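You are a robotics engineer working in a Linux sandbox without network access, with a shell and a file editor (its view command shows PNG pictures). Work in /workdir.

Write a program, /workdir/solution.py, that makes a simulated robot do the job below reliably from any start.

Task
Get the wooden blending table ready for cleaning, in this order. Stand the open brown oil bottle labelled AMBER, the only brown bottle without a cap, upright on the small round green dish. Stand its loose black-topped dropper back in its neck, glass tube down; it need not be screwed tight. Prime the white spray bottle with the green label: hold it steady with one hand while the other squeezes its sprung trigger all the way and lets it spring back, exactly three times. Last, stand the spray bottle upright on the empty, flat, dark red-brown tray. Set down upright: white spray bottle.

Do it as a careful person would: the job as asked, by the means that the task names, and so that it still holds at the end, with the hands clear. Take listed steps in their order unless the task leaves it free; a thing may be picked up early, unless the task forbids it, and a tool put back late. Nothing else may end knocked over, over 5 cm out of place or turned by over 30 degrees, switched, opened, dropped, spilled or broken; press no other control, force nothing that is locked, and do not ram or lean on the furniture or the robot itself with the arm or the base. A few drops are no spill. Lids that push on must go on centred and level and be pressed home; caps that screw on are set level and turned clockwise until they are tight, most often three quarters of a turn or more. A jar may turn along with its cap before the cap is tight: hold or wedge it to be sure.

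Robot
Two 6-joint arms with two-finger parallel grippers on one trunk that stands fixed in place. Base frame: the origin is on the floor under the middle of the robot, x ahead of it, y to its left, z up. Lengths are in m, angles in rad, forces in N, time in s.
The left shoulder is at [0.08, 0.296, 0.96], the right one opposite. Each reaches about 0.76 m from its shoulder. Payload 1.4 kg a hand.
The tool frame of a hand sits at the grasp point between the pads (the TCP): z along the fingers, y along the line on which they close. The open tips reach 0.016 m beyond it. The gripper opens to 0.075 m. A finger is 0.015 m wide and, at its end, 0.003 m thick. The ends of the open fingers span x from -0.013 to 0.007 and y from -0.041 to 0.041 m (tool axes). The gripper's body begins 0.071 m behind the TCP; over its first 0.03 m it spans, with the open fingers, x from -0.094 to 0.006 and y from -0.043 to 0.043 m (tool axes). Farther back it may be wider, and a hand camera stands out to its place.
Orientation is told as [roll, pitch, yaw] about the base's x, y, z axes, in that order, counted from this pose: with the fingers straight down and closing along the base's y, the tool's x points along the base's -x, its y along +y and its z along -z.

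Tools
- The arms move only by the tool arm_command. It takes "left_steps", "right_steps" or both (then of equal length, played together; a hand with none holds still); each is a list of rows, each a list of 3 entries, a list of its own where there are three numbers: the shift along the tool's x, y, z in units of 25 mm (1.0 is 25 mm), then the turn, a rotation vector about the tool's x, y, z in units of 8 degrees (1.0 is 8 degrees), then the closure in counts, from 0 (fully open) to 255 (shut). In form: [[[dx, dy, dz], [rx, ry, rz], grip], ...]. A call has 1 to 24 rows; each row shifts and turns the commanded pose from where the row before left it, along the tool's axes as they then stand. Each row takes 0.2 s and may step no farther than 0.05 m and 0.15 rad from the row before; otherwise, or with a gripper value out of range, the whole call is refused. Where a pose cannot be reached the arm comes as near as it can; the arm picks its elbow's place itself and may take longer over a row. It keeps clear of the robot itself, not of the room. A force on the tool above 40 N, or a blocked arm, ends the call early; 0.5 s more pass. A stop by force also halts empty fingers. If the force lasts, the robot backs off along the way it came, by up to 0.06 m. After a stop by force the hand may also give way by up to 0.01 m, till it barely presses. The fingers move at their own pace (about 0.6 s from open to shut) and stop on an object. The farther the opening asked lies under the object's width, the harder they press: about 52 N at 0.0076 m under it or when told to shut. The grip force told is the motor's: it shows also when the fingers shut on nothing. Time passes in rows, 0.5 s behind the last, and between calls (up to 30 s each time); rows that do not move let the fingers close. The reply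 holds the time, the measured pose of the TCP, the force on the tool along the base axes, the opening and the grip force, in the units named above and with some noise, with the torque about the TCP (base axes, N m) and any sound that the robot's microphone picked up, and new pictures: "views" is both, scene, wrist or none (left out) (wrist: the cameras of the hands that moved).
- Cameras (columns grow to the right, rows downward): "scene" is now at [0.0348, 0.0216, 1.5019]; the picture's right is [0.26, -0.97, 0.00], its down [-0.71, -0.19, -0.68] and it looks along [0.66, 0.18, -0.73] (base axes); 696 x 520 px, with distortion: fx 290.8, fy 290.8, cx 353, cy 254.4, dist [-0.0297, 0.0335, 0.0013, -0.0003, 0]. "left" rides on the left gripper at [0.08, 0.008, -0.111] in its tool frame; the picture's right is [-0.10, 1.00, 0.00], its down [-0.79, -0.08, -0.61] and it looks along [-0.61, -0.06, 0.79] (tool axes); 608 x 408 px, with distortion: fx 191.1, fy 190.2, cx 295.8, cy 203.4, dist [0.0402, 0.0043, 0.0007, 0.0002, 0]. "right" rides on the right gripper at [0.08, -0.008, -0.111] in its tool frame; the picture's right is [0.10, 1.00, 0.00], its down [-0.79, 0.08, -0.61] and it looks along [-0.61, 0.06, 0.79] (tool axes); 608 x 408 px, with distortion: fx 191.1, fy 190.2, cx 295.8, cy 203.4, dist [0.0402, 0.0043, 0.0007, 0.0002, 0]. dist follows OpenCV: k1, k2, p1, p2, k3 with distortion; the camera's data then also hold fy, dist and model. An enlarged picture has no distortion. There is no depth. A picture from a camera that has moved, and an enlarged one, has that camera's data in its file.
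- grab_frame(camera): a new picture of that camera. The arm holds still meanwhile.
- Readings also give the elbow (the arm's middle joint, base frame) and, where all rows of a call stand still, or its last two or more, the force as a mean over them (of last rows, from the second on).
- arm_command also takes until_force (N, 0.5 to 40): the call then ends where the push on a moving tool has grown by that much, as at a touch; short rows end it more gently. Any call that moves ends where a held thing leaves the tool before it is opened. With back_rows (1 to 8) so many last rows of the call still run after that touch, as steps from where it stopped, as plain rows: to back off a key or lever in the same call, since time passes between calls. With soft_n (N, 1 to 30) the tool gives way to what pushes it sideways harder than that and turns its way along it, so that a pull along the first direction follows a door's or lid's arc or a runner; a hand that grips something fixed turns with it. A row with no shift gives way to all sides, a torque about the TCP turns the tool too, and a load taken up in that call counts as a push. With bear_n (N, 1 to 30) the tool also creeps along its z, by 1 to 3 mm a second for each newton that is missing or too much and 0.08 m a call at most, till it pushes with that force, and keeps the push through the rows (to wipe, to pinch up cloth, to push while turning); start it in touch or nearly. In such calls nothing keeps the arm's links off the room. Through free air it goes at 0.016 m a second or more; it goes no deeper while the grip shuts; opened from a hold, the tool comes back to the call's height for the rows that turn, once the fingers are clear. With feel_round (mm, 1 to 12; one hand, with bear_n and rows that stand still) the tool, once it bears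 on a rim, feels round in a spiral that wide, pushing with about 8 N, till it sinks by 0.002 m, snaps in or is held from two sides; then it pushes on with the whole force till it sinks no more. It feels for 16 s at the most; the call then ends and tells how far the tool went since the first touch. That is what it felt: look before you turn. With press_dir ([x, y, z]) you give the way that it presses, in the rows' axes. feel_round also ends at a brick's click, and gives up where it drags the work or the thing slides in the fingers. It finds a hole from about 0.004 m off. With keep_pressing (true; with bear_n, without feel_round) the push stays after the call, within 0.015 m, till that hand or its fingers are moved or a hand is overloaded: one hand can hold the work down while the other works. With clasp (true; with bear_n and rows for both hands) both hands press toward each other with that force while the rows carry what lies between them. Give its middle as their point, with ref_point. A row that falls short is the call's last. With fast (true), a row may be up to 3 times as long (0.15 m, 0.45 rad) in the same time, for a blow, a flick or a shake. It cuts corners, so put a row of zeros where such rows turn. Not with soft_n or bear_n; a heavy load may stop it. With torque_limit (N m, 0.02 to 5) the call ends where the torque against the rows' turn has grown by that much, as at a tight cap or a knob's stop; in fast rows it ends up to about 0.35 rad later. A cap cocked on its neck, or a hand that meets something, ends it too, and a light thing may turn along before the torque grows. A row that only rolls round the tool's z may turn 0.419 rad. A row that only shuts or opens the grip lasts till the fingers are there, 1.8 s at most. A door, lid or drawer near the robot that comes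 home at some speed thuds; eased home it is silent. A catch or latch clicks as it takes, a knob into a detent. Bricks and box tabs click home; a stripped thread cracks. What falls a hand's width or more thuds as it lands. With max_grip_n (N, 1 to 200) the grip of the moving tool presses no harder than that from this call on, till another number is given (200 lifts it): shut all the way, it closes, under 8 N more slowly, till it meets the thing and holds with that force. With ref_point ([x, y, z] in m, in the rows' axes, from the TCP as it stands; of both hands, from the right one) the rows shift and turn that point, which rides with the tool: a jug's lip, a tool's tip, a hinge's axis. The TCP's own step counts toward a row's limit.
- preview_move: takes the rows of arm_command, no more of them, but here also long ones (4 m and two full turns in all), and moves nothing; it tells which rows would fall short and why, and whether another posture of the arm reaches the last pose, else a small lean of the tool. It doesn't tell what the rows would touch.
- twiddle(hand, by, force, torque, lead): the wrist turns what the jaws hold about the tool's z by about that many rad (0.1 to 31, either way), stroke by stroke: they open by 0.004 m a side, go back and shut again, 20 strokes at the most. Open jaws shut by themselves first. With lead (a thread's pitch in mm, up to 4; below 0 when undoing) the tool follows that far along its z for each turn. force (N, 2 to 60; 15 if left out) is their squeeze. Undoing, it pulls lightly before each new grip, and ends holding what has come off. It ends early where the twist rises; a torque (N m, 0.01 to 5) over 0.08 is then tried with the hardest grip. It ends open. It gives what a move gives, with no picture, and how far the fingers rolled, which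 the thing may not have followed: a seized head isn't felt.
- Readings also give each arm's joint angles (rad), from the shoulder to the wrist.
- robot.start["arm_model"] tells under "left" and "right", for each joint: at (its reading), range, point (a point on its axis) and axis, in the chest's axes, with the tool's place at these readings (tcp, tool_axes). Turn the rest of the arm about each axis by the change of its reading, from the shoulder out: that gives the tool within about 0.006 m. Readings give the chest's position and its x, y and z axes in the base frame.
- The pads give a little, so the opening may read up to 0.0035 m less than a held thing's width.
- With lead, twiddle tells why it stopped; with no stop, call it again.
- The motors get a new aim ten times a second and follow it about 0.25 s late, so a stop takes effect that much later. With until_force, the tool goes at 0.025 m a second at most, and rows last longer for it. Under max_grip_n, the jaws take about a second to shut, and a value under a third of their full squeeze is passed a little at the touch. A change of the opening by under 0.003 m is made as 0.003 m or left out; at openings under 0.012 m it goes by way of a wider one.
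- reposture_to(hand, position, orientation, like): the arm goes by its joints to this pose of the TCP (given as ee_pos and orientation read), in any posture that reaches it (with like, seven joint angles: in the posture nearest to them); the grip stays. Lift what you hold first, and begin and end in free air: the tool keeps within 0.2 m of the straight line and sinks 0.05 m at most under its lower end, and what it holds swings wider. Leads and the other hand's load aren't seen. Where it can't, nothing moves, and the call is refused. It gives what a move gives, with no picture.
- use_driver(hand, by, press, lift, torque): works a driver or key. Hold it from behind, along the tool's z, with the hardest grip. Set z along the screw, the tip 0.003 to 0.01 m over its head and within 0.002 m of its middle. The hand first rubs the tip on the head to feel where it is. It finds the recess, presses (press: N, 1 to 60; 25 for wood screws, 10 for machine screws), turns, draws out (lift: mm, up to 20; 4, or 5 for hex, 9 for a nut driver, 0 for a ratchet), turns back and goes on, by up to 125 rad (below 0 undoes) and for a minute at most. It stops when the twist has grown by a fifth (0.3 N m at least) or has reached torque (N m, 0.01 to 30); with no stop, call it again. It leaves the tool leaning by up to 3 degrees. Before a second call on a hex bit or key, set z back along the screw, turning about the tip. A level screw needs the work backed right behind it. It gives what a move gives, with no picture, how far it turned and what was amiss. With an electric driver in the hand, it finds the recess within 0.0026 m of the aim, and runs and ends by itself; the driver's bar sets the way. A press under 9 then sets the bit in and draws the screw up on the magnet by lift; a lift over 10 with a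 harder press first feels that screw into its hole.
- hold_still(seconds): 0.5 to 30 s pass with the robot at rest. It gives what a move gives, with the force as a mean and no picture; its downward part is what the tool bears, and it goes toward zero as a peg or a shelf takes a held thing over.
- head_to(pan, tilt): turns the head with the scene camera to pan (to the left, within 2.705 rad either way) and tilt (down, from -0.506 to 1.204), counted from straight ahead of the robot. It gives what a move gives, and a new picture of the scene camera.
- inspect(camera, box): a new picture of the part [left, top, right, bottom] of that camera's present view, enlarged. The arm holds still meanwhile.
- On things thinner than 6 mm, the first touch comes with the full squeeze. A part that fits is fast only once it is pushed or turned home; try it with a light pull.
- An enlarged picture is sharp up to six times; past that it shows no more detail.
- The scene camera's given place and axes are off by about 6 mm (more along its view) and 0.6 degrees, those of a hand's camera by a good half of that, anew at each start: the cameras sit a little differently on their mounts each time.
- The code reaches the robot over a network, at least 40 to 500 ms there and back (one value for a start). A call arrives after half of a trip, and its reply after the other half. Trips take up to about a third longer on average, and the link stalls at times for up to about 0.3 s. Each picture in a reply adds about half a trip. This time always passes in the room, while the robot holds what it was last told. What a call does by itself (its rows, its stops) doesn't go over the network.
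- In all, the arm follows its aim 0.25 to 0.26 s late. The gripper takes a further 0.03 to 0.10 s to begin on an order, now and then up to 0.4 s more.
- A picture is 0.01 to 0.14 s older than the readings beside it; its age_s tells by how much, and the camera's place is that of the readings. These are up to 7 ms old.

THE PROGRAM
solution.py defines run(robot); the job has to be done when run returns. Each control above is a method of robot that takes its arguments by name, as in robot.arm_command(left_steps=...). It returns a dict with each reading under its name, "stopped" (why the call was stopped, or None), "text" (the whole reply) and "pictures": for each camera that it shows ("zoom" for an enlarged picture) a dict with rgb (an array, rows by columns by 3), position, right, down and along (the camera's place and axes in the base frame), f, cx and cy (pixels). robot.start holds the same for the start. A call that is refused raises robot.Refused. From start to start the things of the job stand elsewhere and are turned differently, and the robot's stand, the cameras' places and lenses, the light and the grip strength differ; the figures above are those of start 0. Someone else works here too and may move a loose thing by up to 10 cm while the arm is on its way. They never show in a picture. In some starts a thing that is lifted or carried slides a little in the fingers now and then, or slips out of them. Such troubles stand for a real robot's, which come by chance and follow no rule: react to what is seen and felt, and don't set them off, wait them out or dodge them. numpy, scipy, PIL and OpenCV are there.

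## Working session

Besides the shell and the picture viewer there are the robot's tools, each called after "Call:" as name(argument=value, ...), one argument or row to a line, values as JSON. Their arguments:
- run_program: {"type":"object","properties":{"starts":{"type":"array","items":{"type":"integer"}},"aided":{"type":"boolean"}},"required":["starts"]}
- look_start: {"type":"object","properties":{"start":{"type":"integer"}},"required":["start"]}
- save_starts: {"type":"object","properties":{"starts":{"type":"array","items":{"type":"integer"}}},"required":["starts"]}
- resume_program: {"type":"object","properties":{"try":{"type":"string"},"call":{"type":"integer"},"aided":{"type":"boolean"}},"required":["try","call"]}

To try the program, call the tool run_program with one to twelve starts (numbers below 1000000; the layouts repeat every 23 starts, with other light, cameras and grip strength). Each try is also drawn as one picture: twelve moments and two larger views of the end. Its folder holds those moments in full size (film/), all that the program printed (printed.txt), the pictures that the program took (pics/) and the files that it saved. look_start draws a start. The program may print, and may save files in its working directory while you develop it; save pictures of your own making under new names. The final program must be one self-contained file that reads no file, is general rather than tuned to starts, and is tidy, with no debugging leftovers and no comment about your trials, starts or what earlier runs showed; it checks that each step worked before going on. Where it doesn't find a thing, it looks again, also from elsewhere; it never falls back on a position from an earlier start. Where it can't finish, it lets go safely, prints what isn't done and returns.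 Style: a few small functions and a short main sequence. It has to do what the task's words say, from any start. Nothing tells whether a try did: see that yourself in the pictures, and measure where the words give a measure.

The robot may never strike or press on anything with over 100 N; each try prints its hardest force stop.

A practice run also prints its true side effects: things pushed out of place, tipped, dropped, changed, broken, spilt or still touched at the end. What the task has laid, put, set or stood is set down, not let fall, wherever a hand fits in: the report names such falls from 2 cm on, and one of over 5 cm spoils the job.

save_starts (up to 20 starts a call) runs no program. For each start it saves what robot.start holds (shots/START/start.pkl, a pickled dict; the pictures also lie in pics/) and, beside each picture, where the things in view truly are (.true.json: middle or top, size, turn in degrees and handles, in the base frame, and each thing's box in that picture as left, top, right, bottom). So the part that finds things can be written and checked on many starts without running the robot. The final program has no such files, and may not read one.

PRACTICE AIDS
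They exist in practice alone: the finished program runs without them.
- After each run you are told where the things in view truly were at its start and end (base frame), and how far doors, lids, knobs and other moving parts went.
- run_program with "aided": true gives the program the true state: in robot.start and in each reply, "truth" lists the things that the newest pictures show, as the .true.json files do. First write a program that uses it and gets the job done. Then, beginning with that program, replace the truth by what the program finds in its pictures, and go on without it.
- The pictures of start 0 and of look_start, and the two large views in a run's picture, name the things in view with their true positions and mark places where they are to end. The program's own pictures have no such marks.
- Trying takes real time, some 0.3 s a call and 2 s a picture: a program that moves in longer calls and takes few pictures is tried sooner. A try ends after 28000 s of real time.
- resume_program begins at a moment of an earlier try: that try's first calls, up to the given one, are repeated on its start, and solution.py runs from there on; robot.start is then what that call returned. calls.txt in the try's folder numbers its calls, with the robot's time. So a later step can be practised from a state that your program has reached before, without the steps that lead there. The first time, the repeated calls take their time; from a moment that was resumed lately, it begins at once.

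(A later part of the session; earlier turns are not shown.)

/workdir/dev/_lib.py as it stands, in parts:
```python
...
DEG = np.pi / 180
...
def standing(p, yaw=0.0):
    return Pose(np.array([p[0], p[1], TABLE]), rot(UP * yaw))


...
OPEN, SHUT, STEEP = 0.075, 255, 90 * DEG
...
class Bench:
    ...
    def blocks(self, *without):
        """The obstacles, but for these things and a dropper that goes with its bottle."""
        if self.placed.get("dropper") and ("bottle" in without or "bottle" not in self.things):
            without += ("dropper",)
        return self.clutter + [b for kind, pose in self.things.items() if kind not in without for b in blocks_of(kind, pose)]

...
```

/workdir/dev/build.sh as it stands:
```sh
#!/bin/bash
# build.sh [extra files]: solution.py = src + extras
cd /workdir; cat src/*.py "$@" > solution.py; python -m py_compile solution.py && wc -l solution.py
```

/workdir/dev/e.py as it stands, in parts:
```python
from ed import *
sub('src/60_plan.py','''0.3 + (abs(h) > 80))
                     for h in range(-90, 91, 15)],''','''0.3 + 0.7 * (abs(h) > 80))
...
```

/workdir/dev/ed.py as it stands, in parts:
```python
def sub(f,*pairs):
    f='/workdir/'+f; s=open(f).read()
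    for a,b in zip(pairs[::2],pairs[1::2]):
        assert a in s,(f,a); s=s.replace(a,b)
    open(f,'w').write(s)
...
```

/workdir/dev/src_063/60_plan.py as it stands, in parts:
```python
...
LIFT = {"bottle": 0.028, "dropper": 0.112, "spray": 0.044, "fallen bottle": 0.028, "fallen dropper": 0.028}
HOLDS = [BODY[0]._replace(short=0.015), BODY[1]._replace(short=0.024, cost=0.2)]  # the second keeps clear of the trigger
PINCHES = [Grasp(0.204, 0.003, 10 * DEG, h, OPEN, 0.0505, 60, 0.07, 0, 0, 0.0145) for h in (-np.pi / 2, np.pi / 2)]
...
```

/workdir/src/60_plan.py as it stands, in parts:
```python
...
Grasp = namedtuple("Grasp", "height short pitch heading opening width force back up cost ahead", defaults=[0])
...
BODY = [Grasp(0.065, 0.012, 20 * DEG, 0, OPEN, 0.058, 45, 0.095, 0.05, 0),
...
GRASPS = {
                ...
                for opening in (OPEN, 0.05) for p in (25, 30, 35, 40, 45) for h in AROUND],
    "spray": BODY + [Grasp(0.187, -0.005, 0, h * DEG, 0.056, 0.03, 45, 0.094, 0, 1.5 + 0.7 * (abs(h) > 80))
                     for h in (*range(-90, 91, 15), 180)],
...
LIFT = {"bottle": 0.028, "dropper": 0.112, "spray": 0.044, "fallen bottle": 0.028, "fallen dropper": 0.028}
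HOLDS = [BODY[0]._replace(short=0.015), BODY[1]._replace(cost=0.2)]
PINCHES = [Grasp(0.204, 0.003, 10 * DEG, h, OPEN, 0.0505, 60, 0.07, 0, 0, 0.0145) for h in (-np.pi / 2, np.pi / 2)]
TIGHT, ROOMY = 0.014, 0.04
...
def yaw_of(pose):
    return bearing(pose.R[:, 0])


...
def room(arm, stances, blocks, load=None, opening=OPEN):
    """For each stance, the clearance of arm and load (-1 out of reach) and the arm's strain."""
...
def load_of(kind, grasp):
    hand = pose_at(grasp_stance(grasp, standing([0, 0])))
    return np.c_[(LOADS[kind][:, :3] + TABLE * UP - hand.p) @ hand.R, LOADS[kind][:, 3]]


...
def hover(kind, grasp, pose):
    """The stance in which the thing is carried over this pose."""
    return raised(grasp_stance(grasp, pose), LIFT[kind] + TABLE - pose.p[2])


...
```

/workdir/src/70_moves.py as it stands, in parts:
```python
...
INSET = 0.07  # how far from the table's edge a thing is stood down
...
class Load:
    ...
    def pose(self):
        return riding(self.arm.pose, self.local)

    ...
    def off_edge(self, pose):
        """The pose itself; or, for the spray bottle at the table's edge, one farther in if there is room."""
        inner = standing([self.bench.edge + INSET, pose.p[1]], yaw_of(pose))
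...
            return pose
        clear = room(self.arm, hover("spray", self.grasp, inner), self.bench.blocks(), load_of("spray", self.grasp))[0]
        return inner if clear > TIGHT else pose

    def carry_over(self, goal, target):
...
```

```bash
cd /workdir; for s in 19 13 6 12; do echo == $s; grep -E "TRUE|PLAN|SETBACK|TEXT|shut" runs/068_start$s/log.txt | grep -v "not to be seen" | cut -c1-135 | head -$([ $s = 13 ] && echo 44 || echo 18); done
```

```text
== 19
#19 t14 PLAN spray -> tray right z0.187 p0 h30->15 [0.436 0.004] [ 0.562 -0.214]
#35 t32 shut right 0.031 45.9 shift [20.5 -0.7 -8.5] turn [-1.4  4.5 -2.8]
#50 t45 TRUE lifted [0.459, -0.003, 1.104] tilt 5 yaw 159.0 hand [0.464 0.004 1.158] 0 w 0.031 lead 80
#51 t47 TEXT thud, thud None
#52 t47 TRUE loosened [0.287, 0.015, 0.053] tilt 107 yaw -70.0 hand [ 0.457 -0.003  1.238] -13 w 0.0002 lead 2
#53 t48 SETBACK the right hand has lost its hold
#54 t48 TRUE before release [0.29, 0.013, 0.056] tilt 108 yaw -71.0 hand [ 0.457 -0.003  1.238] -13 w 0.0002 lead 2
#56 t50 TRUE released [0.291, 0.013, 0.056] tilt 108 yaw -71.0 hand [ 0.457 -0.003  1.238] -13 w 0.0563 lead 2
#60 t57 TRUE home [0.291, 0.013, 0.056] tilt 108 yaw -71.0 hand [ 0.225 -0.4    1.147] 40 w 0.0563 lead -2
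== 13
#20 t13 PLAN spray -> None right z0.187 p0 h43->60 [0.338 0.243] [0.36 0.09]
#35 t37 shut right 0.0304 40.5 shift [14.6 -3.8 -4.2] turn [-1.   1.4 -1.9]
#48 t48 TRUE lifted [0.35, 0.248, 1.105] tilt 1 yaw 43.0 hand [0.365 0.247 1.159] 0 w 0.0304 lead 94
#50 t51 TRUE loosened [0.339, 0.238, 1.065] tilt 0 yaw 41.0 hand [0.363 0.243 1.239] -12 w 0.0 lead 15
#51 t52 SETBACK the right hand has lost its hold
#52 t52 TRUE before release [0.339, 0.238, 1.065] tilt 0 yaw 41.0 hand [0.363 0.243 1.239] -12 w 0.0 lead 15
#55 t58 TRUE released [0.339, 0.238, 1.065] tilt 0 yaw 41.0 hand [0.362 0.235 1.242] -2 w 0.0559 lead -1
#60 t68 TRUE home [0.339, 0.238, 1.065] tilt 0 yaw 41.0 hand [ 0.233 -0.402  1.153] 40 w 0.0559 lead 6
#66 t69 PLAN spray -> None right z0.187 p0 h41->60 [0.347 0.236] [0.36 0.09]
#81 t92 shut right 0.0304 41.5 shift [13.3 -4.6 -1.6] turn [-1.2  1.6 -1.8]
#95 t104 TRUE lifted [0.349, 0.242, 1.105] tilt 1 yaw 41.0 hand [0.363 0.242 1.162] 0 w 0.0304 lead 98
#97 t107 TRUE loosened [0.329, 0.238, 1.065] tilt 0 yaw 45.0 hand [0.361 0.237 1.242] -12 w 0.0 lead 19
#98 t108 SETBACK the right hand has lost its hold
#99 t108 TRUE before release [0.329, 0.238, 1.065] tilt 0 yaw 45.0 hand [0.361 0.237 1.242] -12 w 0.0 lead 19
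#102 t113 TRUE released [0.329, 0.238, 1.065] tilt 0 yaw 45.0 hand [0.361 0.232 1.244] -2 w 0.0559 lead 4
#107 t123 TRUE home [0.329, 0.238, 1.065] tilt 0 yaw 45.0 hand [ 0.235 -0.401  1.155] 39 w 0.0559 lead 8
#113 t125 PLAN spray -> None right z0.187 p0 h45->60 [0.339 0.237] [0.36 0.09]
#129 t148 shut right 0.0304 41.5 shift [17.3 -2.4 -0.4] turn [-1.3  1.7 -1.8]
#141 t161 TEXT None stopped in row 1 (right hand): the held thing left the tool; the commanded pose is now the measured one
#141 t161 SETBACK the right hand has lost its hold
#142 t161 TRUE before release [0.33, 0.241, 1.065] tilt 0 yaw 46.0 hand [0.343 0.241 1.191] -10 w 0.0247 lead 0
#145 t164 TRUE released [0.33, 0.242, 1.065] tilt 0 yaw 46.0 hand [0.308 0.206 1.121] 0 w 0.0559 lead 0
#149 t173 TRUE home [0.33, 0.242, 1.065] tilt 0 yaw 46.0 hand [ 0.235 -0.402  1.144] 41 w 0.0559 lead 8
#155 t175 PLAN spray -> None right z0.187 p0 h46->60 [0.338 0.239] [0.36 0.09]
#170 t198 shut right 0.0315 42.4 shift [14.2 -4.2 -0.6] turn [-1.2  1.8 -1.7]
#184 t211 TEXT None stopped in row 5 (right hand): the held thing left the tool; the commanded pose is now the measured one
#184 t211 SETBACK the right hand has lost its hold
#185 t211 TRUE before release [0.347, 0.251, 1.065] tilt 0 yaw 41.0 hand [0.362 0.241 1.246] -13 w 0.0 lead 0
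#187 t213 TRUE released [0.347, 0.251, 1.065] tilt 0 yaw 41.0 hand [0.361 0.241 1.246] -13 w 0.0555 lead 0
#192 t223 TRUE home [0.347, 0.251, 1.065] tilt 0 yaw 41.0 hand [ 0.235 -0.401  1.153] 40 w 0.0555 lead 1
#198 t224 PLAN spray -> None right z0.187 p0 h42->60 [0.357 0.25 ] [0.36 0.09]
#211 t245 shut right 0.0315 41.3 shift [16.3 -3.1 -0.6] turn [-1.4  1.8 -1.7]
#258 t288 TRUE before release [0.347, 0.088, 1.066] tilt 1 yaw 58.0 hand [0.358 0.095 1.114] -2 w 0.03 lead 2
#260 t290 TRUE released [0.346, 0.086, 1.065] tilt 0 yaw 58.0 hand [0.358 0.095 1.114] -2 w 0.0562 lead 2
#265 t300 TRUE home [0.346, 0.086, 1.065] tilt 0 yaw 58.0 hand [ 0.237 -0.401  1.156] 40 w 0.0562 lead 3
#271 t301 PLAN spray -> tray left z0.187 p0 h-47->7 [0.354 0.085] [0.511 0.032]
#283 t317 shut left 0.0308 40.5 shift [ 4.8 -1.8 -2.2] turn [ 0.5  0.4 -3.8]
#329 t357 TRUE before release [0.505, 0.034, 1.072] tilt 1 yaw 110.0 hand [0.515 0.032 1.122] 1 w 0.0308 lead -5
#331 t360 TRUE released [0.504, 0.036, 1.071] tilt 1 yaw 108.0 hand [0.515 0.032 1.122] 2 w 0.0555 lead -4
#336 t369 TRUE home [0.503, 0.036, 1.071] tilt 0 yaw 108.0 hand [0.234 0.4   1.15 ] 40 w 0.0555 lead -6
== 6
#19 t17 PLAN spray -> tray right z0.187 p0 h34->41 [0.465 0.02 ] [ 0.543 -0.249]
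#33 t41 shut right 0.0318 41.2 shift [-3.4 -1.4  2. ] turn [-1.9 -1.1 -0.4]
#48 t56 TRUE lifted [0.466, 0.017, 1.105] tilt 0 yaw 35.0 hand [0.471 0.024 1.163] 0 w 0.0318 lead 105
#50 t59 TRUE loosened [0.464, 0.016, 1.065] tilt 0 yaw 33.0 hand [0.459 0.014 1.266] -17 w 0.0 lead 2
#51 t61 SETBACK the right hand has lost its hold
#52 t61 TRUE before release [0.464, 0.016, 1.065] tilt 0 yaw 33.0 hand [0.459 0.014 1.266] -17 w 0.0 lead 2
#54 t62 TRUE released [0.464, 0.016, 1.065] tilt 0 yaw 33.0 hand [0.459 0.015 1.266] -17 w 0.056 lead 2
#58 t71 TRUE home [0.464, 0.016, 1.065] tilt 0 yaw 33.0 hand [ 0.243 -0.401  1.143] 41 w 0.056 lead 1
#64 t73 PLAN spray -> tray right z0.187 p0 h33->41 [0.466 0.021] [ 0.543 -0.248]
#77 t96 shut right 0.0308 40.9 shift [-2.5 -0.2  2.2] turn [-1.9 -1.3 -0.4]
#91 t110 TRUE lifted [0.468, 0.019, 1.102] tilt 0 yaw 34.0 hand [0.471 0.027 1.159] 0 w 0.0308 lead 103
#93 t113 TRUE loosened [0.496, 0.027, 1.065] tilt 0 yaw 34.0 hand [0.46  0.017 1.259] -16 w 0.0 lead 2
#94 t115 SETBACK the right hand has lost its hold
#95 t115 TRUE before release [0.496, 0.027, 1.065] tilt 0 yaw 34.0 hand [0.46  0.017 1.259] -16 w 0.0 lead 2
#97 t117 TRUE released [0.496, 0.027, 1.065] tilt 0 yaw 34.0 hand [0.46  0.017 1.26 ] -16 w 0.0556 lead 2
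#101 t125 TRUE home [0.496, 0.027, 1.065] tilt 0 yaw 34.0 hand [ 0.244 -0.402  1.145] 41 w 0.0556 lead 0
#107 t127 PLAN spray -> tray right z0.187 p0 h34->41 [0.497 0.031] [ 0.543 -0.249]
#124 t154 shut right 0.0306 41.3 shift [-3.4 -1.7  2. ] turn [-1.8 -1.  -0.3]
== 12
#19 t18 PLAN spray -> tray right z0.187 p0 h1->21 [ 0.471 -0.072] [ 0.518 -0.234]
#34 t43 shut right 0.0307 45.0 shift [ 4.2  4.6 -5.1] turn [ 1.9  2.3 -1.5]
#45 t55 TRUE lifted [0.486, -0.066, 1.101] tilt 0 yaw -105.0 hand [ 0.481 -0.07   1.159] 0 w 0.0307 lead 78
#47 t58 TRUE loosened [0.466, -0.074, 1.066] tilt 3 yaw -89.0 hand [ 0.473 -0.076  1.229] -10 w 0.0 lead 7
#48 t60 SETBACK the right hand has lost its hold
#49 t60 TRUE before release [0.473, -0.074, 1.065] tilt 0 yaw -89.0 hand [ 0.473 -0.076  1.229] -10 w 0.0 lead 7
#51 t62 TRUE released [0.474, -0.074, 1.065] tilt 0 yaw -89.0 hand [ 0.473 -0.077  1.23 ] -10 w 0.0563 lead 6
#55 t70 TRUE home [0.474, -0.074, 1.065] tilt 0 yaw -89.0 hand [ 0.222 -0.4    1.152] 40 w 0.0563 lead 1
#61 t72 PLAN spray -> tray right z0.187 p0 h17->21 [ 0.462 -0.078] [ 0.517 -0.234]
#74 t92 shut right 0.0304 44.8 shift [ 2.4  4.2 -0.8] turn [2.  4.3 0.5]
#88 t106 TRUE lifted [0.473, -0.073, 1.101] tilt 2 yaw -89.0 hand [ 0.469 -0.077  1.159] 0 w 0.0302 lead 95
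#90 t109 TRUE loosened [0.484, -0.086, 1.066] tilt 2 yaw -44.0 hand [ 0.46  -0.083  1.25 ] -15 w 0.0 lead 4
#91 t111 SETBACK the right hand has lost its hold
#92 t111 TRUE before release [0.487, -0.083, 1.065] tilt 1 yaw -44.0 hand [ 0.46  -0.083  1.251] -15 w 0.0 lead 4
#94 t112 TRUE released [0.488, -0.082, 1.065] tilt 0 yaw -44.0 hand [ 0.46  -0.083  1.251] -15 w 0.0563 lead 3
#98 t121 TRUE home [0.488, -0.082, 1.065] tilt 0 yaw -44.0 hand [ 0.215 -0.397  1.144] 40 w 0.0563 lead -1
#104 t123 PLAN spray -> tray right z0.187 p0 h47->6 [ 0.478 -0.085] [ 0.517 -0.235]
#117 t144 shut right 0.0316 45.0 shift [ 3.2 -0.7 -5.3] turn [0.9 3.2 4.5]
```

View /workdir/runs/068_start19/film.png

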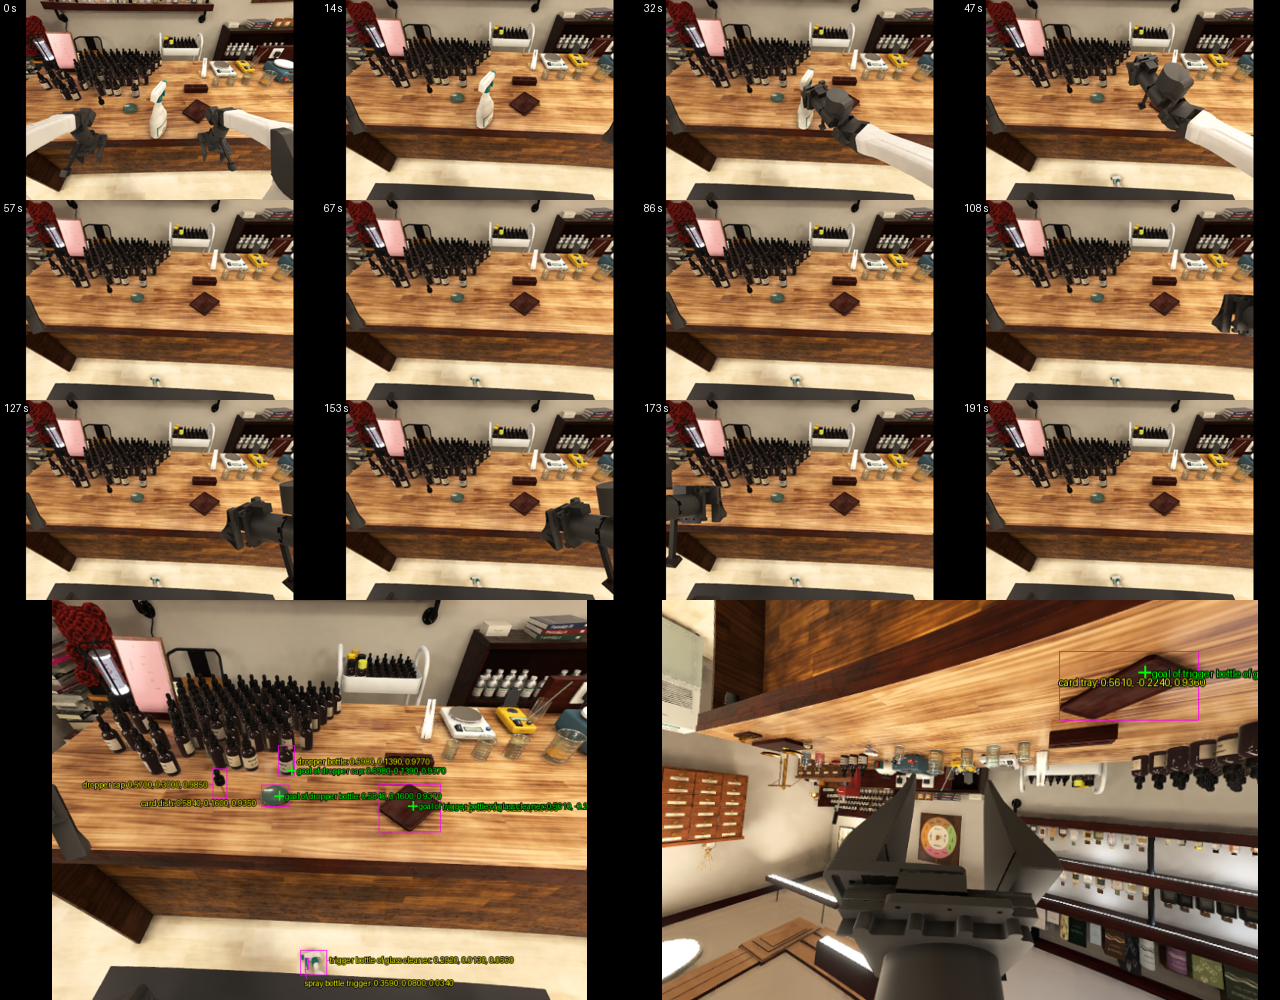

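```bash
cd /workdir; python - <<'E'
import sys; sys.path.insert(0,'dev')
from ed import sub
sub('src/60_plan.py','''Grasp(0.065, 0.024, 20 * DEG, np.pi, OPEN, 0.058, 45, 0.095, 0.05, 2.5)]  # clear of the trigger, so off balance''','''Grasp(0.065, 0.021, 20 * DEG, np.pi, OPEN, 0.058, 45, 0.095, 0.05, 0.5)]  # keeps the palm clear of the trigger''')
sub('src/60_plan.py','''HOLDS = [BODY[0]._replace(short=0.015), BODY[1]._replace(cost=0.2)]''','''HOLDS = [BODY[0]._replace(short=0.015), BODY[1]._replace(short=0.024, cost=0.2)]''')
sub('src/60_plan.py','''1.5 + 0.7 * (abs(h) > 80))''','''1.5 + 0.4 * (abs(h) > 50) + 0.4 * (abs(h) > 80))''')
sub('src/70_moves.py','''        """The pose itself; or, for the spray bottle at the table's edge, one farther in if there is room."""
        inner = standing([self.bench.edge + INSET, pose.p[1]], yaw_of(pose))
        if self.kind != "spray" or pose.p[0] > inner.p[0] - 0.012:
            return pose
        clear = room(self.arm, hover("spray", self.grasp, inner), self.bench.blocks(), load_of("spray", self.grasp))[0]
        return inner if clear > TIGHT else pose
''','''        """The pose itself; or, for the spray bottle near the table's edge, one as much farther in as there is room for."""
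        for x in np.arange(self.bench.edge + INSET + 0.02, pose.p[0] + 0.01, -0.01) if self.kind == "spray" else ():
            inner = standing([x, pose.p[1]], yaw_of(pose))
            if room(self.arm, hover("spray", self.grasp, inner), self.bench.blocks(), load_of("spray", self.grasp))[0] > TIGHT:
                return inner
        return pose
''')
E
cd dev; timeout 570 python sim.py 'range(23)' '[0]' v | cut -c1-190 | sed 's/search spray //g; s/bottle>dish:. //; s/dropper>bottle:. //'
```

```text
0/0 13s spray>[0.46 0.09]:l prime spray>tray:l  
1/0 8s spray>[0.47 0.12]:lf prime spray>tray:rn  
2/0 11s prime spray>[ 0.46 -0.06]:ln spray>tray:rn  
3/0 7s spray>[ 0.46 -0.18]:ln prime spray>tray:ln  
4/0 15s spray>[ 0.46 -0.18]:lf prime spray>tray:lf  
5/0 6s spray>[ 0.48 -0.09]:l prime spray>tray:rn  
6/0 5s prime spray>tray:rf  
7/0 3s spray>[ 0.45 -0.09]:r prime spray>tray:r  
8/0 15s spray>[ 0.6  -0.24]:rn spray>[ 0.55 -0.18]:rn prime spray>tray:rn  
9/0 5s spray>[ 0.42 -0.21]:rf prime spray>tray:rf  
10/0 4s prime spray>tray:rf  
11/0 13s spray>[ 0.6  -0.06]:ln prime spray>tray:rn  
12/0 10s prime spray>tray:rn  
13/0 8s spray>[ 0.36 -0.12]:rf prime spray>tray:ln  
14/0 9s spray>[0.45 0.03]:rn prime spray>tray:lf  
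15/0 8s spray>[ 0.47 -0.03]:r prime spray>tray:r  
16/0 11s prime spray>tray:r  
17/0 13s spray>[0.47 0.24]:rn prime spray>tray:rn  
18/0 12s spray>[0.4  0.12]:r prime spray>tray:r  
19/0 7s prime spray>tray:rn  
20/0 17s spray>[ 0.53 -0.21]:rf spray>[0.41 0.  ]:rf prime spray>tray:ln  
21/0 14s spray>[ 0.41 -0.18]:ln prime spray>tray:rn  
22/0 17s spray>[ 0.62 -0.24]:rn spray>[ 0.47 -0.15]:r prime spray>tray:r  
ok 23 of 23 mean carries 3.9130434782608696 neck 0.9130434782608695
```

```bash
cd /workdir; dev/build.sh; cp solution.py dev/sol_069.py; cp -r src dev/src_069; python -m pyflakes solution.py 2>/dev/null; grep -c HOOK solution.py; awk 'length>140' solution.py | wc -l
```

```text
1615 solution.py
0
1
```

Call:
run_program(
  starts=[7012,7013,7014,7015,7016,7017,7018,7019,7020,7021,7022,7023],
  aided=false,
)

```text
start 7012: the program ran to its end; ended at 383 s after 267 calls; force stops 0; side effects: none; picture: runs/069_start7012/film.png
truly, at the start (base frame, m): dropper bottle middle [0.664, 0.05, 0.977], turned 103.0 degrees; card dish middle [0.496, 0.067, 0.935], turned -121.0 degrees; dropper cap middle [0.52, 0.25, 0.985], turned -90.0 degrees; trigger bottle of glass cleaner middle [0.542, -0.069, 1.065], turned 66.0 degrees; spray bottle trigger middle [0.527, -0.103, 1.155], turned to -0.0 degrees (shut 0.0, open 20.0); card tray middle [0.403, -0.141, 0.936], turned -99.0 degrees; dropper cap middle [0.627, 0.451, 1.004], turned -126.0 degrees; dropper bottle middle [0.627, 0.451, 0.977], turned -126.0 degrees; dropper cap middle [0.668, 0.309, 1.004], turned 72.0 degrees; dropper cap middle [0.668, 0.256, 1.004], turned -133.0 degrees; dropper bottle middle [0.668, 0.309, 0.977], turned 72.0 degrees; dropper cap middle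 [0.662, 0.207, 1.004], turned -43.0 degrees; dropper bottle middle [0.668, 0.256, 0.977], turned -133.0 degrees; dropper bottle middle [0.662, 0.207, 0.977], turned -43.0 degrees; dropper cap middle [0.631, 0.505, 1.004], turned 167.0 degrees; dropper bottle middle [0.631, 0.505, 0.977], turned 167.0 degrees
truly, at the end (base frame, m): dropper bottle middle [0.503, 0.062, 0.981], turned 83.0 degrees; card dish middle [0.496, 0.067, 0.935], turned -121.0 degrees; dropper cap middle [0.503, 0.062, 1.01], turned -148.0 degrees; trigger bottle of glass cleaner middle [0.402, -0.141, 1.071], turned 77.0 degrees; spray bottle trigger middle [0.394, -0.177, 1.161], turned to -0.0 degrees (shut 0.0, open 20.0); card tray middle [0.403, -0.141, 0.936], turned -99.0 degrees; dropper cap middle [0.627, 0.451, 1.004], turned -126.0 degrees; dropper cap middle [0.631, 0.505, 1.004], turned 167.0 degrees; dropper bottle middle [0.627, 0.451, 0.977], turned -126.0 degrees; dropper bottle middle [0.631, 0.505, 0.977], turned 167.0 degrees
truly, parts that move: spray bottle trigger turns from 0 (shut) to 20 (open) degrees: -0 at the start, -0 to 20 on the way, -0 at the end
Done.

start 7013: the program ran to its end; ended at 418 s after 317 calls; force stops 0; side effects: none; picture: runs/069_start7013/film.png
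truly, at the start (base frame, m): dropper bottle middle [0.706, 0.112, 0.977], turned 135.0 degrees; card dish middle [0.394, 0.253, 0.935], turned -67.0 degrees; dropper cap middle [0.52, 0.35, 0.985], turned -90.0 degrees; trigger bottle of glass cleaner middle [0.548, 0.181, 1.065], turned 160.0 degrees; spray bottle trigger middle [0.583, 0.168, 1.155], turned to -0.0 degrees (shut 0.0, open 20.0); card tray middle [0.558, -0.221, 0.936], turned -111.0 degrees; dropper cap middle [0.662, 0.307, 1.004], turned -43.0 degrees; dropper bottle middle [0.662, 0.307, 0.977], turned -43.0 degrees; dropper cap middle [0.668, 0.356, 1.004], turned -133.0 degrees; dropper bottle middle [0.668, 0.356, 0.977], turned -133.0 degrees; dropper cap middle [0.668, 0.409, 1.004], turned 72.0 degrees; dropper bottle middle [0.668, 0.409, 0.977], turned 72.0 degrees; dropper cap middle [0.627, 0.551, 1.004], turned -126.0 degrees; dropper bottle middle [0.627, 0.551, 0.977], turned -126.0 degrees; dropper cap middle [0.723, 0.448, 1.004], turned 142.0 degrees; dropper cap middle [0.631, 0.605, 1.004], turned 167.0 degrees
truly, at the end (base frame, m): dropper bottle middle [0.399, 0.252, 0.981], turned 125.0 degrees; card dish middle [0.394, 0.253, 0.935], turned -67.0 degrees; dropper cap middle [0.399, 0.252, 1.01], turned -100.0 degrees; trigger bottle of glass cleaner middle [0.546, -0.225, 1.071], turned 68.0 degrees; spray bottle trigger middle [0.532, -0.259, 1.161], turned to -0.0 degrees (shut 0.0, open 20.0); card tray middle [0.558, -0.221, 0.936], turned -111.0 degrees; dropper cap middle [0.627, 0.551, 1.004], turned -126.0 degrees
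truly, parts that move: spray bottle trigger turns from 0 (shut) to 20 (open) degrees: -0 at the start, -0 to 20 on the way, -0 at the end; balance power switch turns from -10 (shut) to 10 (open) degrees: -10 at the start, -10 to -10 on the way, -10 at the end
Done.

start 7014: the program ran to its end; ended at 371 s after 341 calls; force stops 0; side effects: none; picture: runs/069_start7014/film.png
truly, at the start (base frame, m): dropper bottle middle [0.697, 0.024, 0.977], turned 124.0 degrees; card dish middle [0.428, 0.092, 0.935], turned 83.0 degrees; dropper cap middle [0.57, 0.2, 0.985], turned -90.0 degrees; trigger bottle of glass cleaner middle [0.557, -0.021, 1.065], turned -171.0 degrees; card tray middle [0.477, -0.292, 0.936], turned -174.0 degrees; dropper bottle middle [0.677, 0.401, 0.977], turned -126.0 degrees; dropper bottle middle [0.718, 0.259, 0.977], turned 72.0 degrees; dropper bottle middle [0.718, 0.206, 0.977], turned -133.0 degrees; dropper bottle middle [0.712, 0.157, 0.977], turned -43.0 degrees; dropper cap middle [0.677, 0.401, 1.004], turned -126.0 degrees; dropper cap middle [0.718, 0.259, 1.004], turned 72.0 degrees; dropper cap middle [0.718, 0.206, 1.004], turned -133.0 degrees; dropper bottle middle [0.681, 0.455, 0.977], turned 167.0 degrees; dropper cap middle [0.712, 0.157, 1.004], turned -43.0 degrees
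truly, at the end (base frame, m): dropper bottle middle [0.433, 0.089, 0.981], turned 119.0 degrees; card dish middle [0.428, 0.092, 0.935], turned 83.0 degrees; dropper cap middle [0.433, 0.089, 1.01], turned -139.0 degrees; trigger bottle of glass cleaner middle [0.484, -0.291, 1.071], turned -173.0 degrees; spray bottle trigger middle [0.521, -0.287, 1.161], turned to -0.0 degrees (shut 0.0, open 20.0); card tray middle [0.477, -0.292, 0.936], turned -174.0 degrees
truly, parts that move: spray bottle trigger turns from 0 (shut) to 20 (open) degrees: -0 at the start, -0 to 20 on the way, -0 at the end
Done.

start 7015: the program ran to its end; ended at 348 s after 360 calls; force stops 0; side effects: none; picture: runs/069_start7015/film.png
truly, at the start (base frame, m): dropper bottle middle [0.741, 0.193, 0.977], turned -72.0 degrees; card dish middle [0.442, 0.272, 0.935], turned -78.0 degrees; dropper cap middle [0.57, 0.4, 0.985], turned -90.0 degrees; trigger bottle of glass cleaner middle [0.501, 0.116, 1.065], turned -165.0 degrees; card tray middle [0.483, -0.057, 0.936], turned 99.0 degrees; dropper bottle middle [0.712, 0.357, 0.977], turned -43.0 degrees
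truly, at the end (base frame, m): dropper bottle middle [0.459, 0.269, 0.981], turned -71.0 degrees; card dish middle [0.447, 0.27, 0.935], turned -78.0 degrees; dropper cap middle [0.459, 0.269, 1.01], turned -110.0 degrees; trigger bottle of glass cleaner middle [0.479, -0.057, 1.071], turned -82.0 degrees; spray bottle trigger middle [0.474, -0.021, 1.161], turned to -0.0 degrees (shut 0.0, open 20.0); card tray middle [0.483, -0.057, 0.936], turned 99.0 degrees
truly, parts that move: spray bottle trigger turns from 0 (shut) to 20 (open) degrees: -0 at the start, -0 to 20 on the way, -0 at the end
the right hand has lost its hold
Done.

start 7016: the program ran to its end; ended at 454 s after 346 calls; force stops 0; side effects: none; picture: runs/069_start7016/film.png
truly, at the start (base frame, m): dropper bottle middle [0.639, 0.292, 0.977], turned 92.0 degrees; card dish middle [0.507, 0.285, 0.935], turned 94.0 degrees; dropper cap middle [0.57, 0.4, 0.985], turned -90.0 degrees; trigger bottle of glass cleaner middle [0.588, 0.124, 1.065], turned -8.0 degrees; spray bottle trigger middle [0.551, 0.13, 1.155], turned to -0.0 degrees (shut 0.0, open 20.0); card tray middle [0.56, -0.098, 0.936], turned 35.0 degrees; dropper bottle middle [0.712, 0.357, 0.977], turned -43.0 degrees; dropper cap middle [0.712, 0.357, 1.004], turned -43.0 degrees; dropper bottle middle [0.718, 0.406, 0.977], turned -133.0 degrees; dropper cap middle [0.718, 0.406, 1.004], turned -133.0 degrees; dropper bottle middle [0.718, 0.459, 0.977], turned 72.0 degrees
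truly, at the end (base frame, m): dropper bottle middle [0.513, 0.286, 0.981], turned 83.0 degrees; card dish middle [0.507, 0.285, 0.935], turned 94.0 degrees; dropper cap middle [0.513, 0.286, 1.01], turned -81.0 degrees; trigger bottle of glass cleaner middle [0.554, -0.099, 1.071], turned 36.0 degrees; spray bottle trigger middle [0.524, -0.121, 1.161], turned to -0.0 degrees (shut 0.0, open 20.0); card tray middle [0.56, -0.098, 0.936], turned 35.0 degrees
truly, parts that move: spray bottle trigger turns from 0 (shut) to 20 (open) degrees: -0 at the start, -0 to 20 on the way, -0 at the end
Done.

start 7017: the program ran to its end; ended at 266 s after 282 calls; force stops 0; side effects: none; picture: runs/069_start7017/film.png
truly, at the start (base frame, m): dropper bottle middle [0.593, 0.134, 0.977], turned 99.0 degrees; card dish middle [0.44, 0.108, 0.935], turned 85.0 degrees; dropper cap middle [0.57, 0.3, 0.985], turned -90.0 degrees; trigger bottle of glass cleaner middle [0.465, 0.011, 1.065], turned -11.0 degrees; spray bottle trigger middle [0.429, 0.018, 1.155], turned to -0.0 degrees (shut 0.0, open 20.0); card tray middle [0.621, -0.106, 0.936], turned 91.0 degrees; dropper bottle middle [0.712, 0.257, 0.977], turned -43.0 degrees; dropper bottle middle [0.718, 0.306, 0.977], turned -133.0 degrees; dropper bottle middle [0.718, 0.359, 0.977], turned 72.0 degrees; dropper bottle middle [0.677, 0.501, 0.977], turned -126.0 degrees; dropper cap middle [0.712, 0.257, 1.004], turned -43.0 degrees; dropper cap middle [0.718, 0.306, 1.004], turned -133.0 degrees; dropper cap middle [0.718, 0.359, 1.004], turned 72.0 degrees; dropper cap middle [0.677, 0.501, 1.004], turned -126.0 degrees; blotter stand middle [0.74, -0.25, 0.95], turned -90.0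 degrees
truly, at the end (base frame, m): dropper bottle middle [0.446, 0.112, 0.981], turned 40.0 degrees; card dish middle [0.44, 0.108, 0.935], turned 85.0 degrees; dropper cap middle [0.446, 0.112, 1.01], turned 107.0 degrees; trigger bottle of glass cleaner middle [0.614, -0.105, 1.071], turned -95.0 degrees; spray bottle trigger middle [0.617, -0.069, 1.161], turned to -0.0 degrees (shut 0.0, open 20.0); card tray middle [0.621, -0.106, 0.936], turned 91.0 degrees
truly, parts that move: spray bottle trigger turns from 0 (shut) to 20 (open) degrees: -0 at the start, -0 to 20 on the way, -0 at the end
Done.

start 7018: the program ran to its end; ended at 368 s after 357 calls; force stops 0; side effects: none; picture: runs/069_start7018/film.png
truly, at the start (base frame, m): dropper bottle middle [0.599, 0.249, 0.977], turned -165.0 degrees; card dish middle [0.517, 0.355, 0.935], turned -138.0 degrees; dropper cap middle [0.52, 0.45, 0.985], turned -90.0 degrees; trigger bottle of glass cleaner middle [0.409, 0.195, 1.065], turned 136.0 degrees; spray bottle trigger middle [0.435, 0.17, 1.155], turned to -0.0 degrees (shut 0.0, open 20.0); card tray middle [0.584, -0.074, 0.936], turned 96.0 degrees; dropper cap middle [0.662, 0.407, 1.004], turned -43.0 degrees; dropper bottle middle [0.662, 0.407, 0.977], turned -43.0 degrees; dropper cap middle [0.668, 0.456, 1.004], turned -133.0 degrees; dropper bottle middle [0.668, 0.456, 0.977], turned -133.0 degrees; dropper cap middle [0.668, 0.509, 1.004], turned 72.0 degrees; dropper bottle middle [0.668, 0.509, 0.977], turned 72.0 degrees
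truly, at the end (base frame, m): dropper bottle middle [0.529, 0.355, 0.981], turned -146.0 degrees; card dish middle [0.517, 0.355, 0.935], turned -138.0 degrees; dropper cap middle [0.529, 0.355, 1.01], turned -130.0 degrees; trigger bottle of glass cleaner middle [0.583, -0.081, 1.071], turned 94.0 degrees; spray bottle trigger middle [0.586, -0.117, 1.161], turned to -0.0 degrees (shut 0.0, open 20.0); card tray middle [0.584, -0.074, 0.936], turned 96.0 degrees; dropper cap middle [0.662, 0.407, 1.004], turned -43.0 degrees
truly, parts that move: spray bottle trigger turns from 0 (shut) to 20 (open) degrees: -0 at the start, -0 to 20 on the way, -0 at the end; balance power switch turns from -10 (shut) to 10 (open) degrees: -10 at the start, -10 to -10 on the way, -10 at the end
the tube missed the neck
Done.

start 7019: the program ran to its end; ended at 378 s after 324 calls; force stops 0; side effects: none; picture: runs/069_start7019/film.png
truly, at the start (base frame, m): dropper bottle middle [0.683, 0.208, 0.977], turned -175.0 degrees; card dish middle [0.451, 0.244, 0.935], turned 49.0 degrees; dropper cap middle [0.57, 0.45, 0.985], turned -90.0 degrees; trigger bottle of glass cleaner middle [0.583, 0.142, 1.065], turned 7.0 degrees; spray bottle trigger middle [0.546, 0.137, 1.155], turned to -0.0 degrees (shut 0.0, open 20.0); card tray middle [0.521, -0.023, 0.936], turned -65.0 degrees; dropper bottle middle [0.712, 0.407, 0.977], turned -43.0 degrees; dropper cap middle [0.712, 0.407, 1.004], turned -43.0 degrees; dropper bottle middle [0.718, 0.456, 0.977], turned -133.0 degrees
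truly, at the end (base frame, m): dropper bottle middle [0.456, 0.242, 0.981], turned 176.0 degrees; card dish middle [0.451, 0.244, 0.935], turned 49.0 degrees; dropper cap middle [0.456, 0.242, 1.01], turned -150.0 degrees; trigger bottle of glass cleaner middle [0.517, -0.019, 1.071], turned -61.0 degrees; spray bottle trigger middle [0.499, 0.013, 1.161], turned to -0.0 degrees (shut 0.0, open 20.0); card tray middle [0.521, -0.023, 0.936], turned -65.0 degrees
truly, parts that move: spray bottle trigger turns from 0 (shut) to 20 (open) degrees: -0 at the start, -0 to 20 on the way, -0 at the end
Done.

start 7020: the program ran to its end; ended at 333 s after 366 calls; force stops 0; side effects: none; picture: runs/069_start7020/film.png
truly, at the start (base frame, m): dropper bottle middle [0.686, 0.277, 0.977], turned -20.0 degrees; card dish middle [0.566, 0.356, 0.935], turned 63.0 degrees; dropper cap middle [0.57, 0.45, 0.985], turned -90.0 degrees; trigger bottle of glass cleaner middle [0.488, 0.178, 1.065], turned 176.0 degrees; spray bottle trigger middle [0.525, 0.175, 1.155], turned to -0.0 degrees (shut 0.0, open 20.0); card tray middle [0.616, -0.089, 0.936], turned -107.0 degrees; dropper bottle middle [0.712, 0.407, 0.977], turned -43.0 degrees; dropper cap middle [0.712, 0.407, 1.004], turned -43.0 degrees; dropper bottle middle [0.718, 0.456, 0.977], turned -133.0 degrees
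truly, at the end (base frame, m): dropper bottle middle [0.572, 0.355, 0.981], turned -18.0 degrees; card dish middle [0.566, 0.356, 0.935], turned 64.0 degrees; dropper cap middle [0.572, 0.355, 1.01], turned -100.0 degrees; trigger bottle of glass cleaner middle [0.617, -0.091, 1.071], turned 87.0 degrees; spray bottle trigger middle [0.615, -0.128, 1.161], turned to -0.0 degrees (shut 0.0, open 20.0); card tray middle [0.616, -0.089, 0.936], turned -108.0 degrees
truly, parts that move: spray bottle trigger turns from 0 (shut) to 20 (open) degrees: -0 at the start, -0 to 20 on the way, -0 at the end; balance power switch turns from -10 (shut) to 10 (open) degrees: -10 at the start, -10 to -10 on the way, -10 at the end
Done.

start 7021: the program ran to its end; ended at 300 s after 296 calls; force stops 0; side effects: none; picture: runs/069_start7021/film.png
truly, at the start (base frame, m): dropper bottle middle [0.618, 0.122, 0.977], turned 52.0 degrees; card dish middle [0.511, 0.182, 0.935], turned 8.0 degrees; dropper cap middle [0.57, 0.3, 0.985], turned -90.0 degrees; trigger bottle of glass cleaner middle [0.464, 0.016, 1.065], turned 35.0 degrees; spray bottle trigger middle [0.434, -0.005, 1.155], turned to -0.0 degrees (shut 0.0, open 20.0); card tray middle [0.544, -0.254, 0.936], turned -139.0 degrees; dropper bottle middle [0.712, 0.257, 0.977], turned -43.0 degrees; dropper bottle middle [0.718, 0.306, 0.977], turned -133.0 degrees; dropper bottle middle [0.718, 0.359, 0.977], turned 72.0 degrees; dropper bottle middle [0.677, 0.501, 0.977], turned -126.0 degrees; dropper cap middle [0.712, 0.257, 1.004], turned -43.0 degrees; dropper cap middle [0.718, 0.306, 1.004], turned -133.0 degrees; dropper cap middle [0.718, 0.359, 1.004], turned 72.0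 degrees; blotter stand middle [0.74, -0.25, 0.95], turned -90.0 degrees; dropper cap middle [0.677, 0.501, 1.004], turned -126.0 degrees
truly, at the end (base frame, m): dropper bottle middle [0.517, 0.192, 0.981], turned 65.0 degrees; card dish middle [0.511, 0.182, 0.935], turned 8.0 degrees; dropper cap middle [0.517, 0.192, 1.01], turned -99.0 degrees; trigger bottle of glass cleaner middle [0.536, -0.252, 1.071], turned 42.0 degrees; spray bottle trigger middle [0.509, -0.277, 1.161], turned to -0.0 degrees (shut 0.0, open 20.0); card tray middle [0.544, -0.254, 0.936], turned -139.0 degrees
truly, parts that move: spray bottle trigger turns from 0 (shut) to 20 (open) degrees: -0 at the start, -0 to 20 on the way, -0 at the end
Done.

start 7022: the program ran to its end; ended at 341 s after 337 calls; force stops 0; side effects: none; picture: runs/069_start7022/film.png
truly, at the start (base frame, m): dropper bottle middle [0.661, 0.189, 0.977], turned 40.0 degrees; card dish middle [0.518, 0.297, 0.935], turned -33.0 degrees; dropper cap middle [0.57, 0.4, 0.985], turned -90.0 degrees; trigger bottle of glass cleaner middle [0.462, 0.143, 1.065], turned -134.0 degrees; spray bottle trigger middle [0.487, 0.169, 1.155], turned to -0.0 degrees (shut 0.0, open 20.0); card tray middle [0.544, -0.174, 0.936], turned -124.0 degrees; dropper bottle middle [0.712, 0.357, 0.977], turned -43.0 degrees; dropper cap middle [0.712, 0.357, 1.004], turned -43.0 degrees; dropper bottle middle [0.718, 0.406, 0.977], turned -133.0 degrees; dropper cap middle [0.718, 0.406, 1.004], turned -133.0 degrees; dropper bottle middle [0.718, 0.459, 0.977], turned 72.0 degrees
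truly, at the end (base frame, m): dropper bottle middle [0.525, 0.297, 0.981], turned 33.0 degrees; card dish middle [0.518, 0.297, 0.935], turned -33.0 degrees; dropper cap middle [0.525, 0.297, 1.01], turned -84.0 degrees; trigger bottle of glass cleaner middle [0.543, -0.169, 1.071], turned -124.0 degrees; spray bottle trigger middle [0.563, -0.139, 1.161], turned to -0.0 degrees (shut 0.0, open 20.0); card tray middle [0.544, -0.174, 0.936], turned -124.0 degrees
truly, parts that move: spray bottle trigger turns from 0 (shut) to 20 (open) degrees: -0 at the start, -0 to 20 on the way, -0 at the end; balance power switch turns from -10 (shut) to 10 (open) degrees: -10 at the start, -10 to -10 on the way, -10 at the end
Done.

start 7023: the program ran to its end; ended at 395 s after 312 calls; force stops 0; side effects: none; picture: runs/069_start7023/film.png
truly, at the start (base frame, m): dropper bottle middle [0.694, -0.048, 0.977], turned -124.0 degrees; card dish middle [0.503, 0.049, 0.935], turned 104.0 degrees; dropper cap middle [0.57, 0.2, 0.985], turned -90.0 degrees; trigger bottle of glass cleaner middle [0.482, -0.095, 1.065], turned 168.0 degrees; card tray middle [0.497, -0.347, 0.936], turned 113.0 degrees; dropper bottle middle [0.677, 0.401, 0.977], turned -126.0 degrees; dropper bottle middle [0.718, 0.259, 0.977], turned 72.0 degrees; dropper bottle middle [0.718, 0.206, 0.977], turned -133.0 degrees; dropper bottle middle [0.712, 0.157, 0.977], turned -43.0 degrees; dropper cap middle [0.677, 0.401, 1.004], turned -126.0 degrees; dropper cap middle [0.718, 0.259, 1.004], turned 72.0 degrees; dropper cap middle [0.718, 0.206, 1.004], turned -133.0 degrees; dropper bottle middle [0.681, 0.455, 0.977], turned 167.0 degrees; dropper cap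 middle [0.712, 0.157, 1.004], turned -43.0 degrees
truly, at the end (base frame, m): dropper bottle middle [0.507, 0.046, 0.981], turned -124.0 degrees; card dish middle [0.503, 0.049, 0.935], turned 104.0 degrees; dropper cap middle [0.507, 0.046, 1.01], turned -146.0 degrees; trigger bottle of glass cleaner middle [0.493, -0.345, 1.071], turned 111.0 degrees; spray bottle trigger middle [0.506, -0.379, 1.161], turned to -0.0 degrees (shut 0.0, open 20.0); card tray middle [0.497, -0.347, 0.936], turned 113.0 degrees
truly, parts that move: spray bottle trigger turns from 0 (shut) to 20 (open) degrees: -0 at the start, -0 to 20 on the way, -0 at the end
Done.
```

```bash
cd /workdir; awk 'length>135 {print FILENAME":"FNR": "length}' solution.py; head -5 runs/069_start7015/calls.txt | cut -c1-200; for d in runs/069_*; do echo -n "$(basename $d) clicks=$(grep -c -i click $d/calls.txt) pinches=$(grep -c 'max_grip_n.\{0,3\} \?60' $d/calls.txt) thud=$(grep -c -i thud $d/calls.txt); "; done; echo; grep -n "60" runs/069_start7015/calls.txt | grep -i grip | head -5 | cut -c1-250
```

```text
solution.py:570: 142
solution.py:989: 136
1 3.9 s arm_command
2 7.7 s arm_command
3 9.0 s head_to
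4 9.3 s inspect
5 10.2 s inspect
069_start7012 clicks=0 pinches=0 thud=0; 069_start7013 clicks=0 pinches=0 thud=0; 069_start7014 clicks=0 pinches=0 thud=0; 069_start7015 clicks=0 pinches=0 thud=0; 069_start7016 clicks=0 pinches=0 thud=0; 069_start7017 clicks=0 pinches=0 thud=0; 069_start7018 clicks=0 pinches=0 thud=0; 069_start7019 clicks=0 pinches=0 thud=0; 069_start7020 clicks=0 pinches=0 thud=0; 069_start7021 clicks=0 pinches=0 thud=0; 069_start7022 clicks=0 pinches=0 thud=0; 069_start7023 clicks=0 pinches=0 thud=0; 
```

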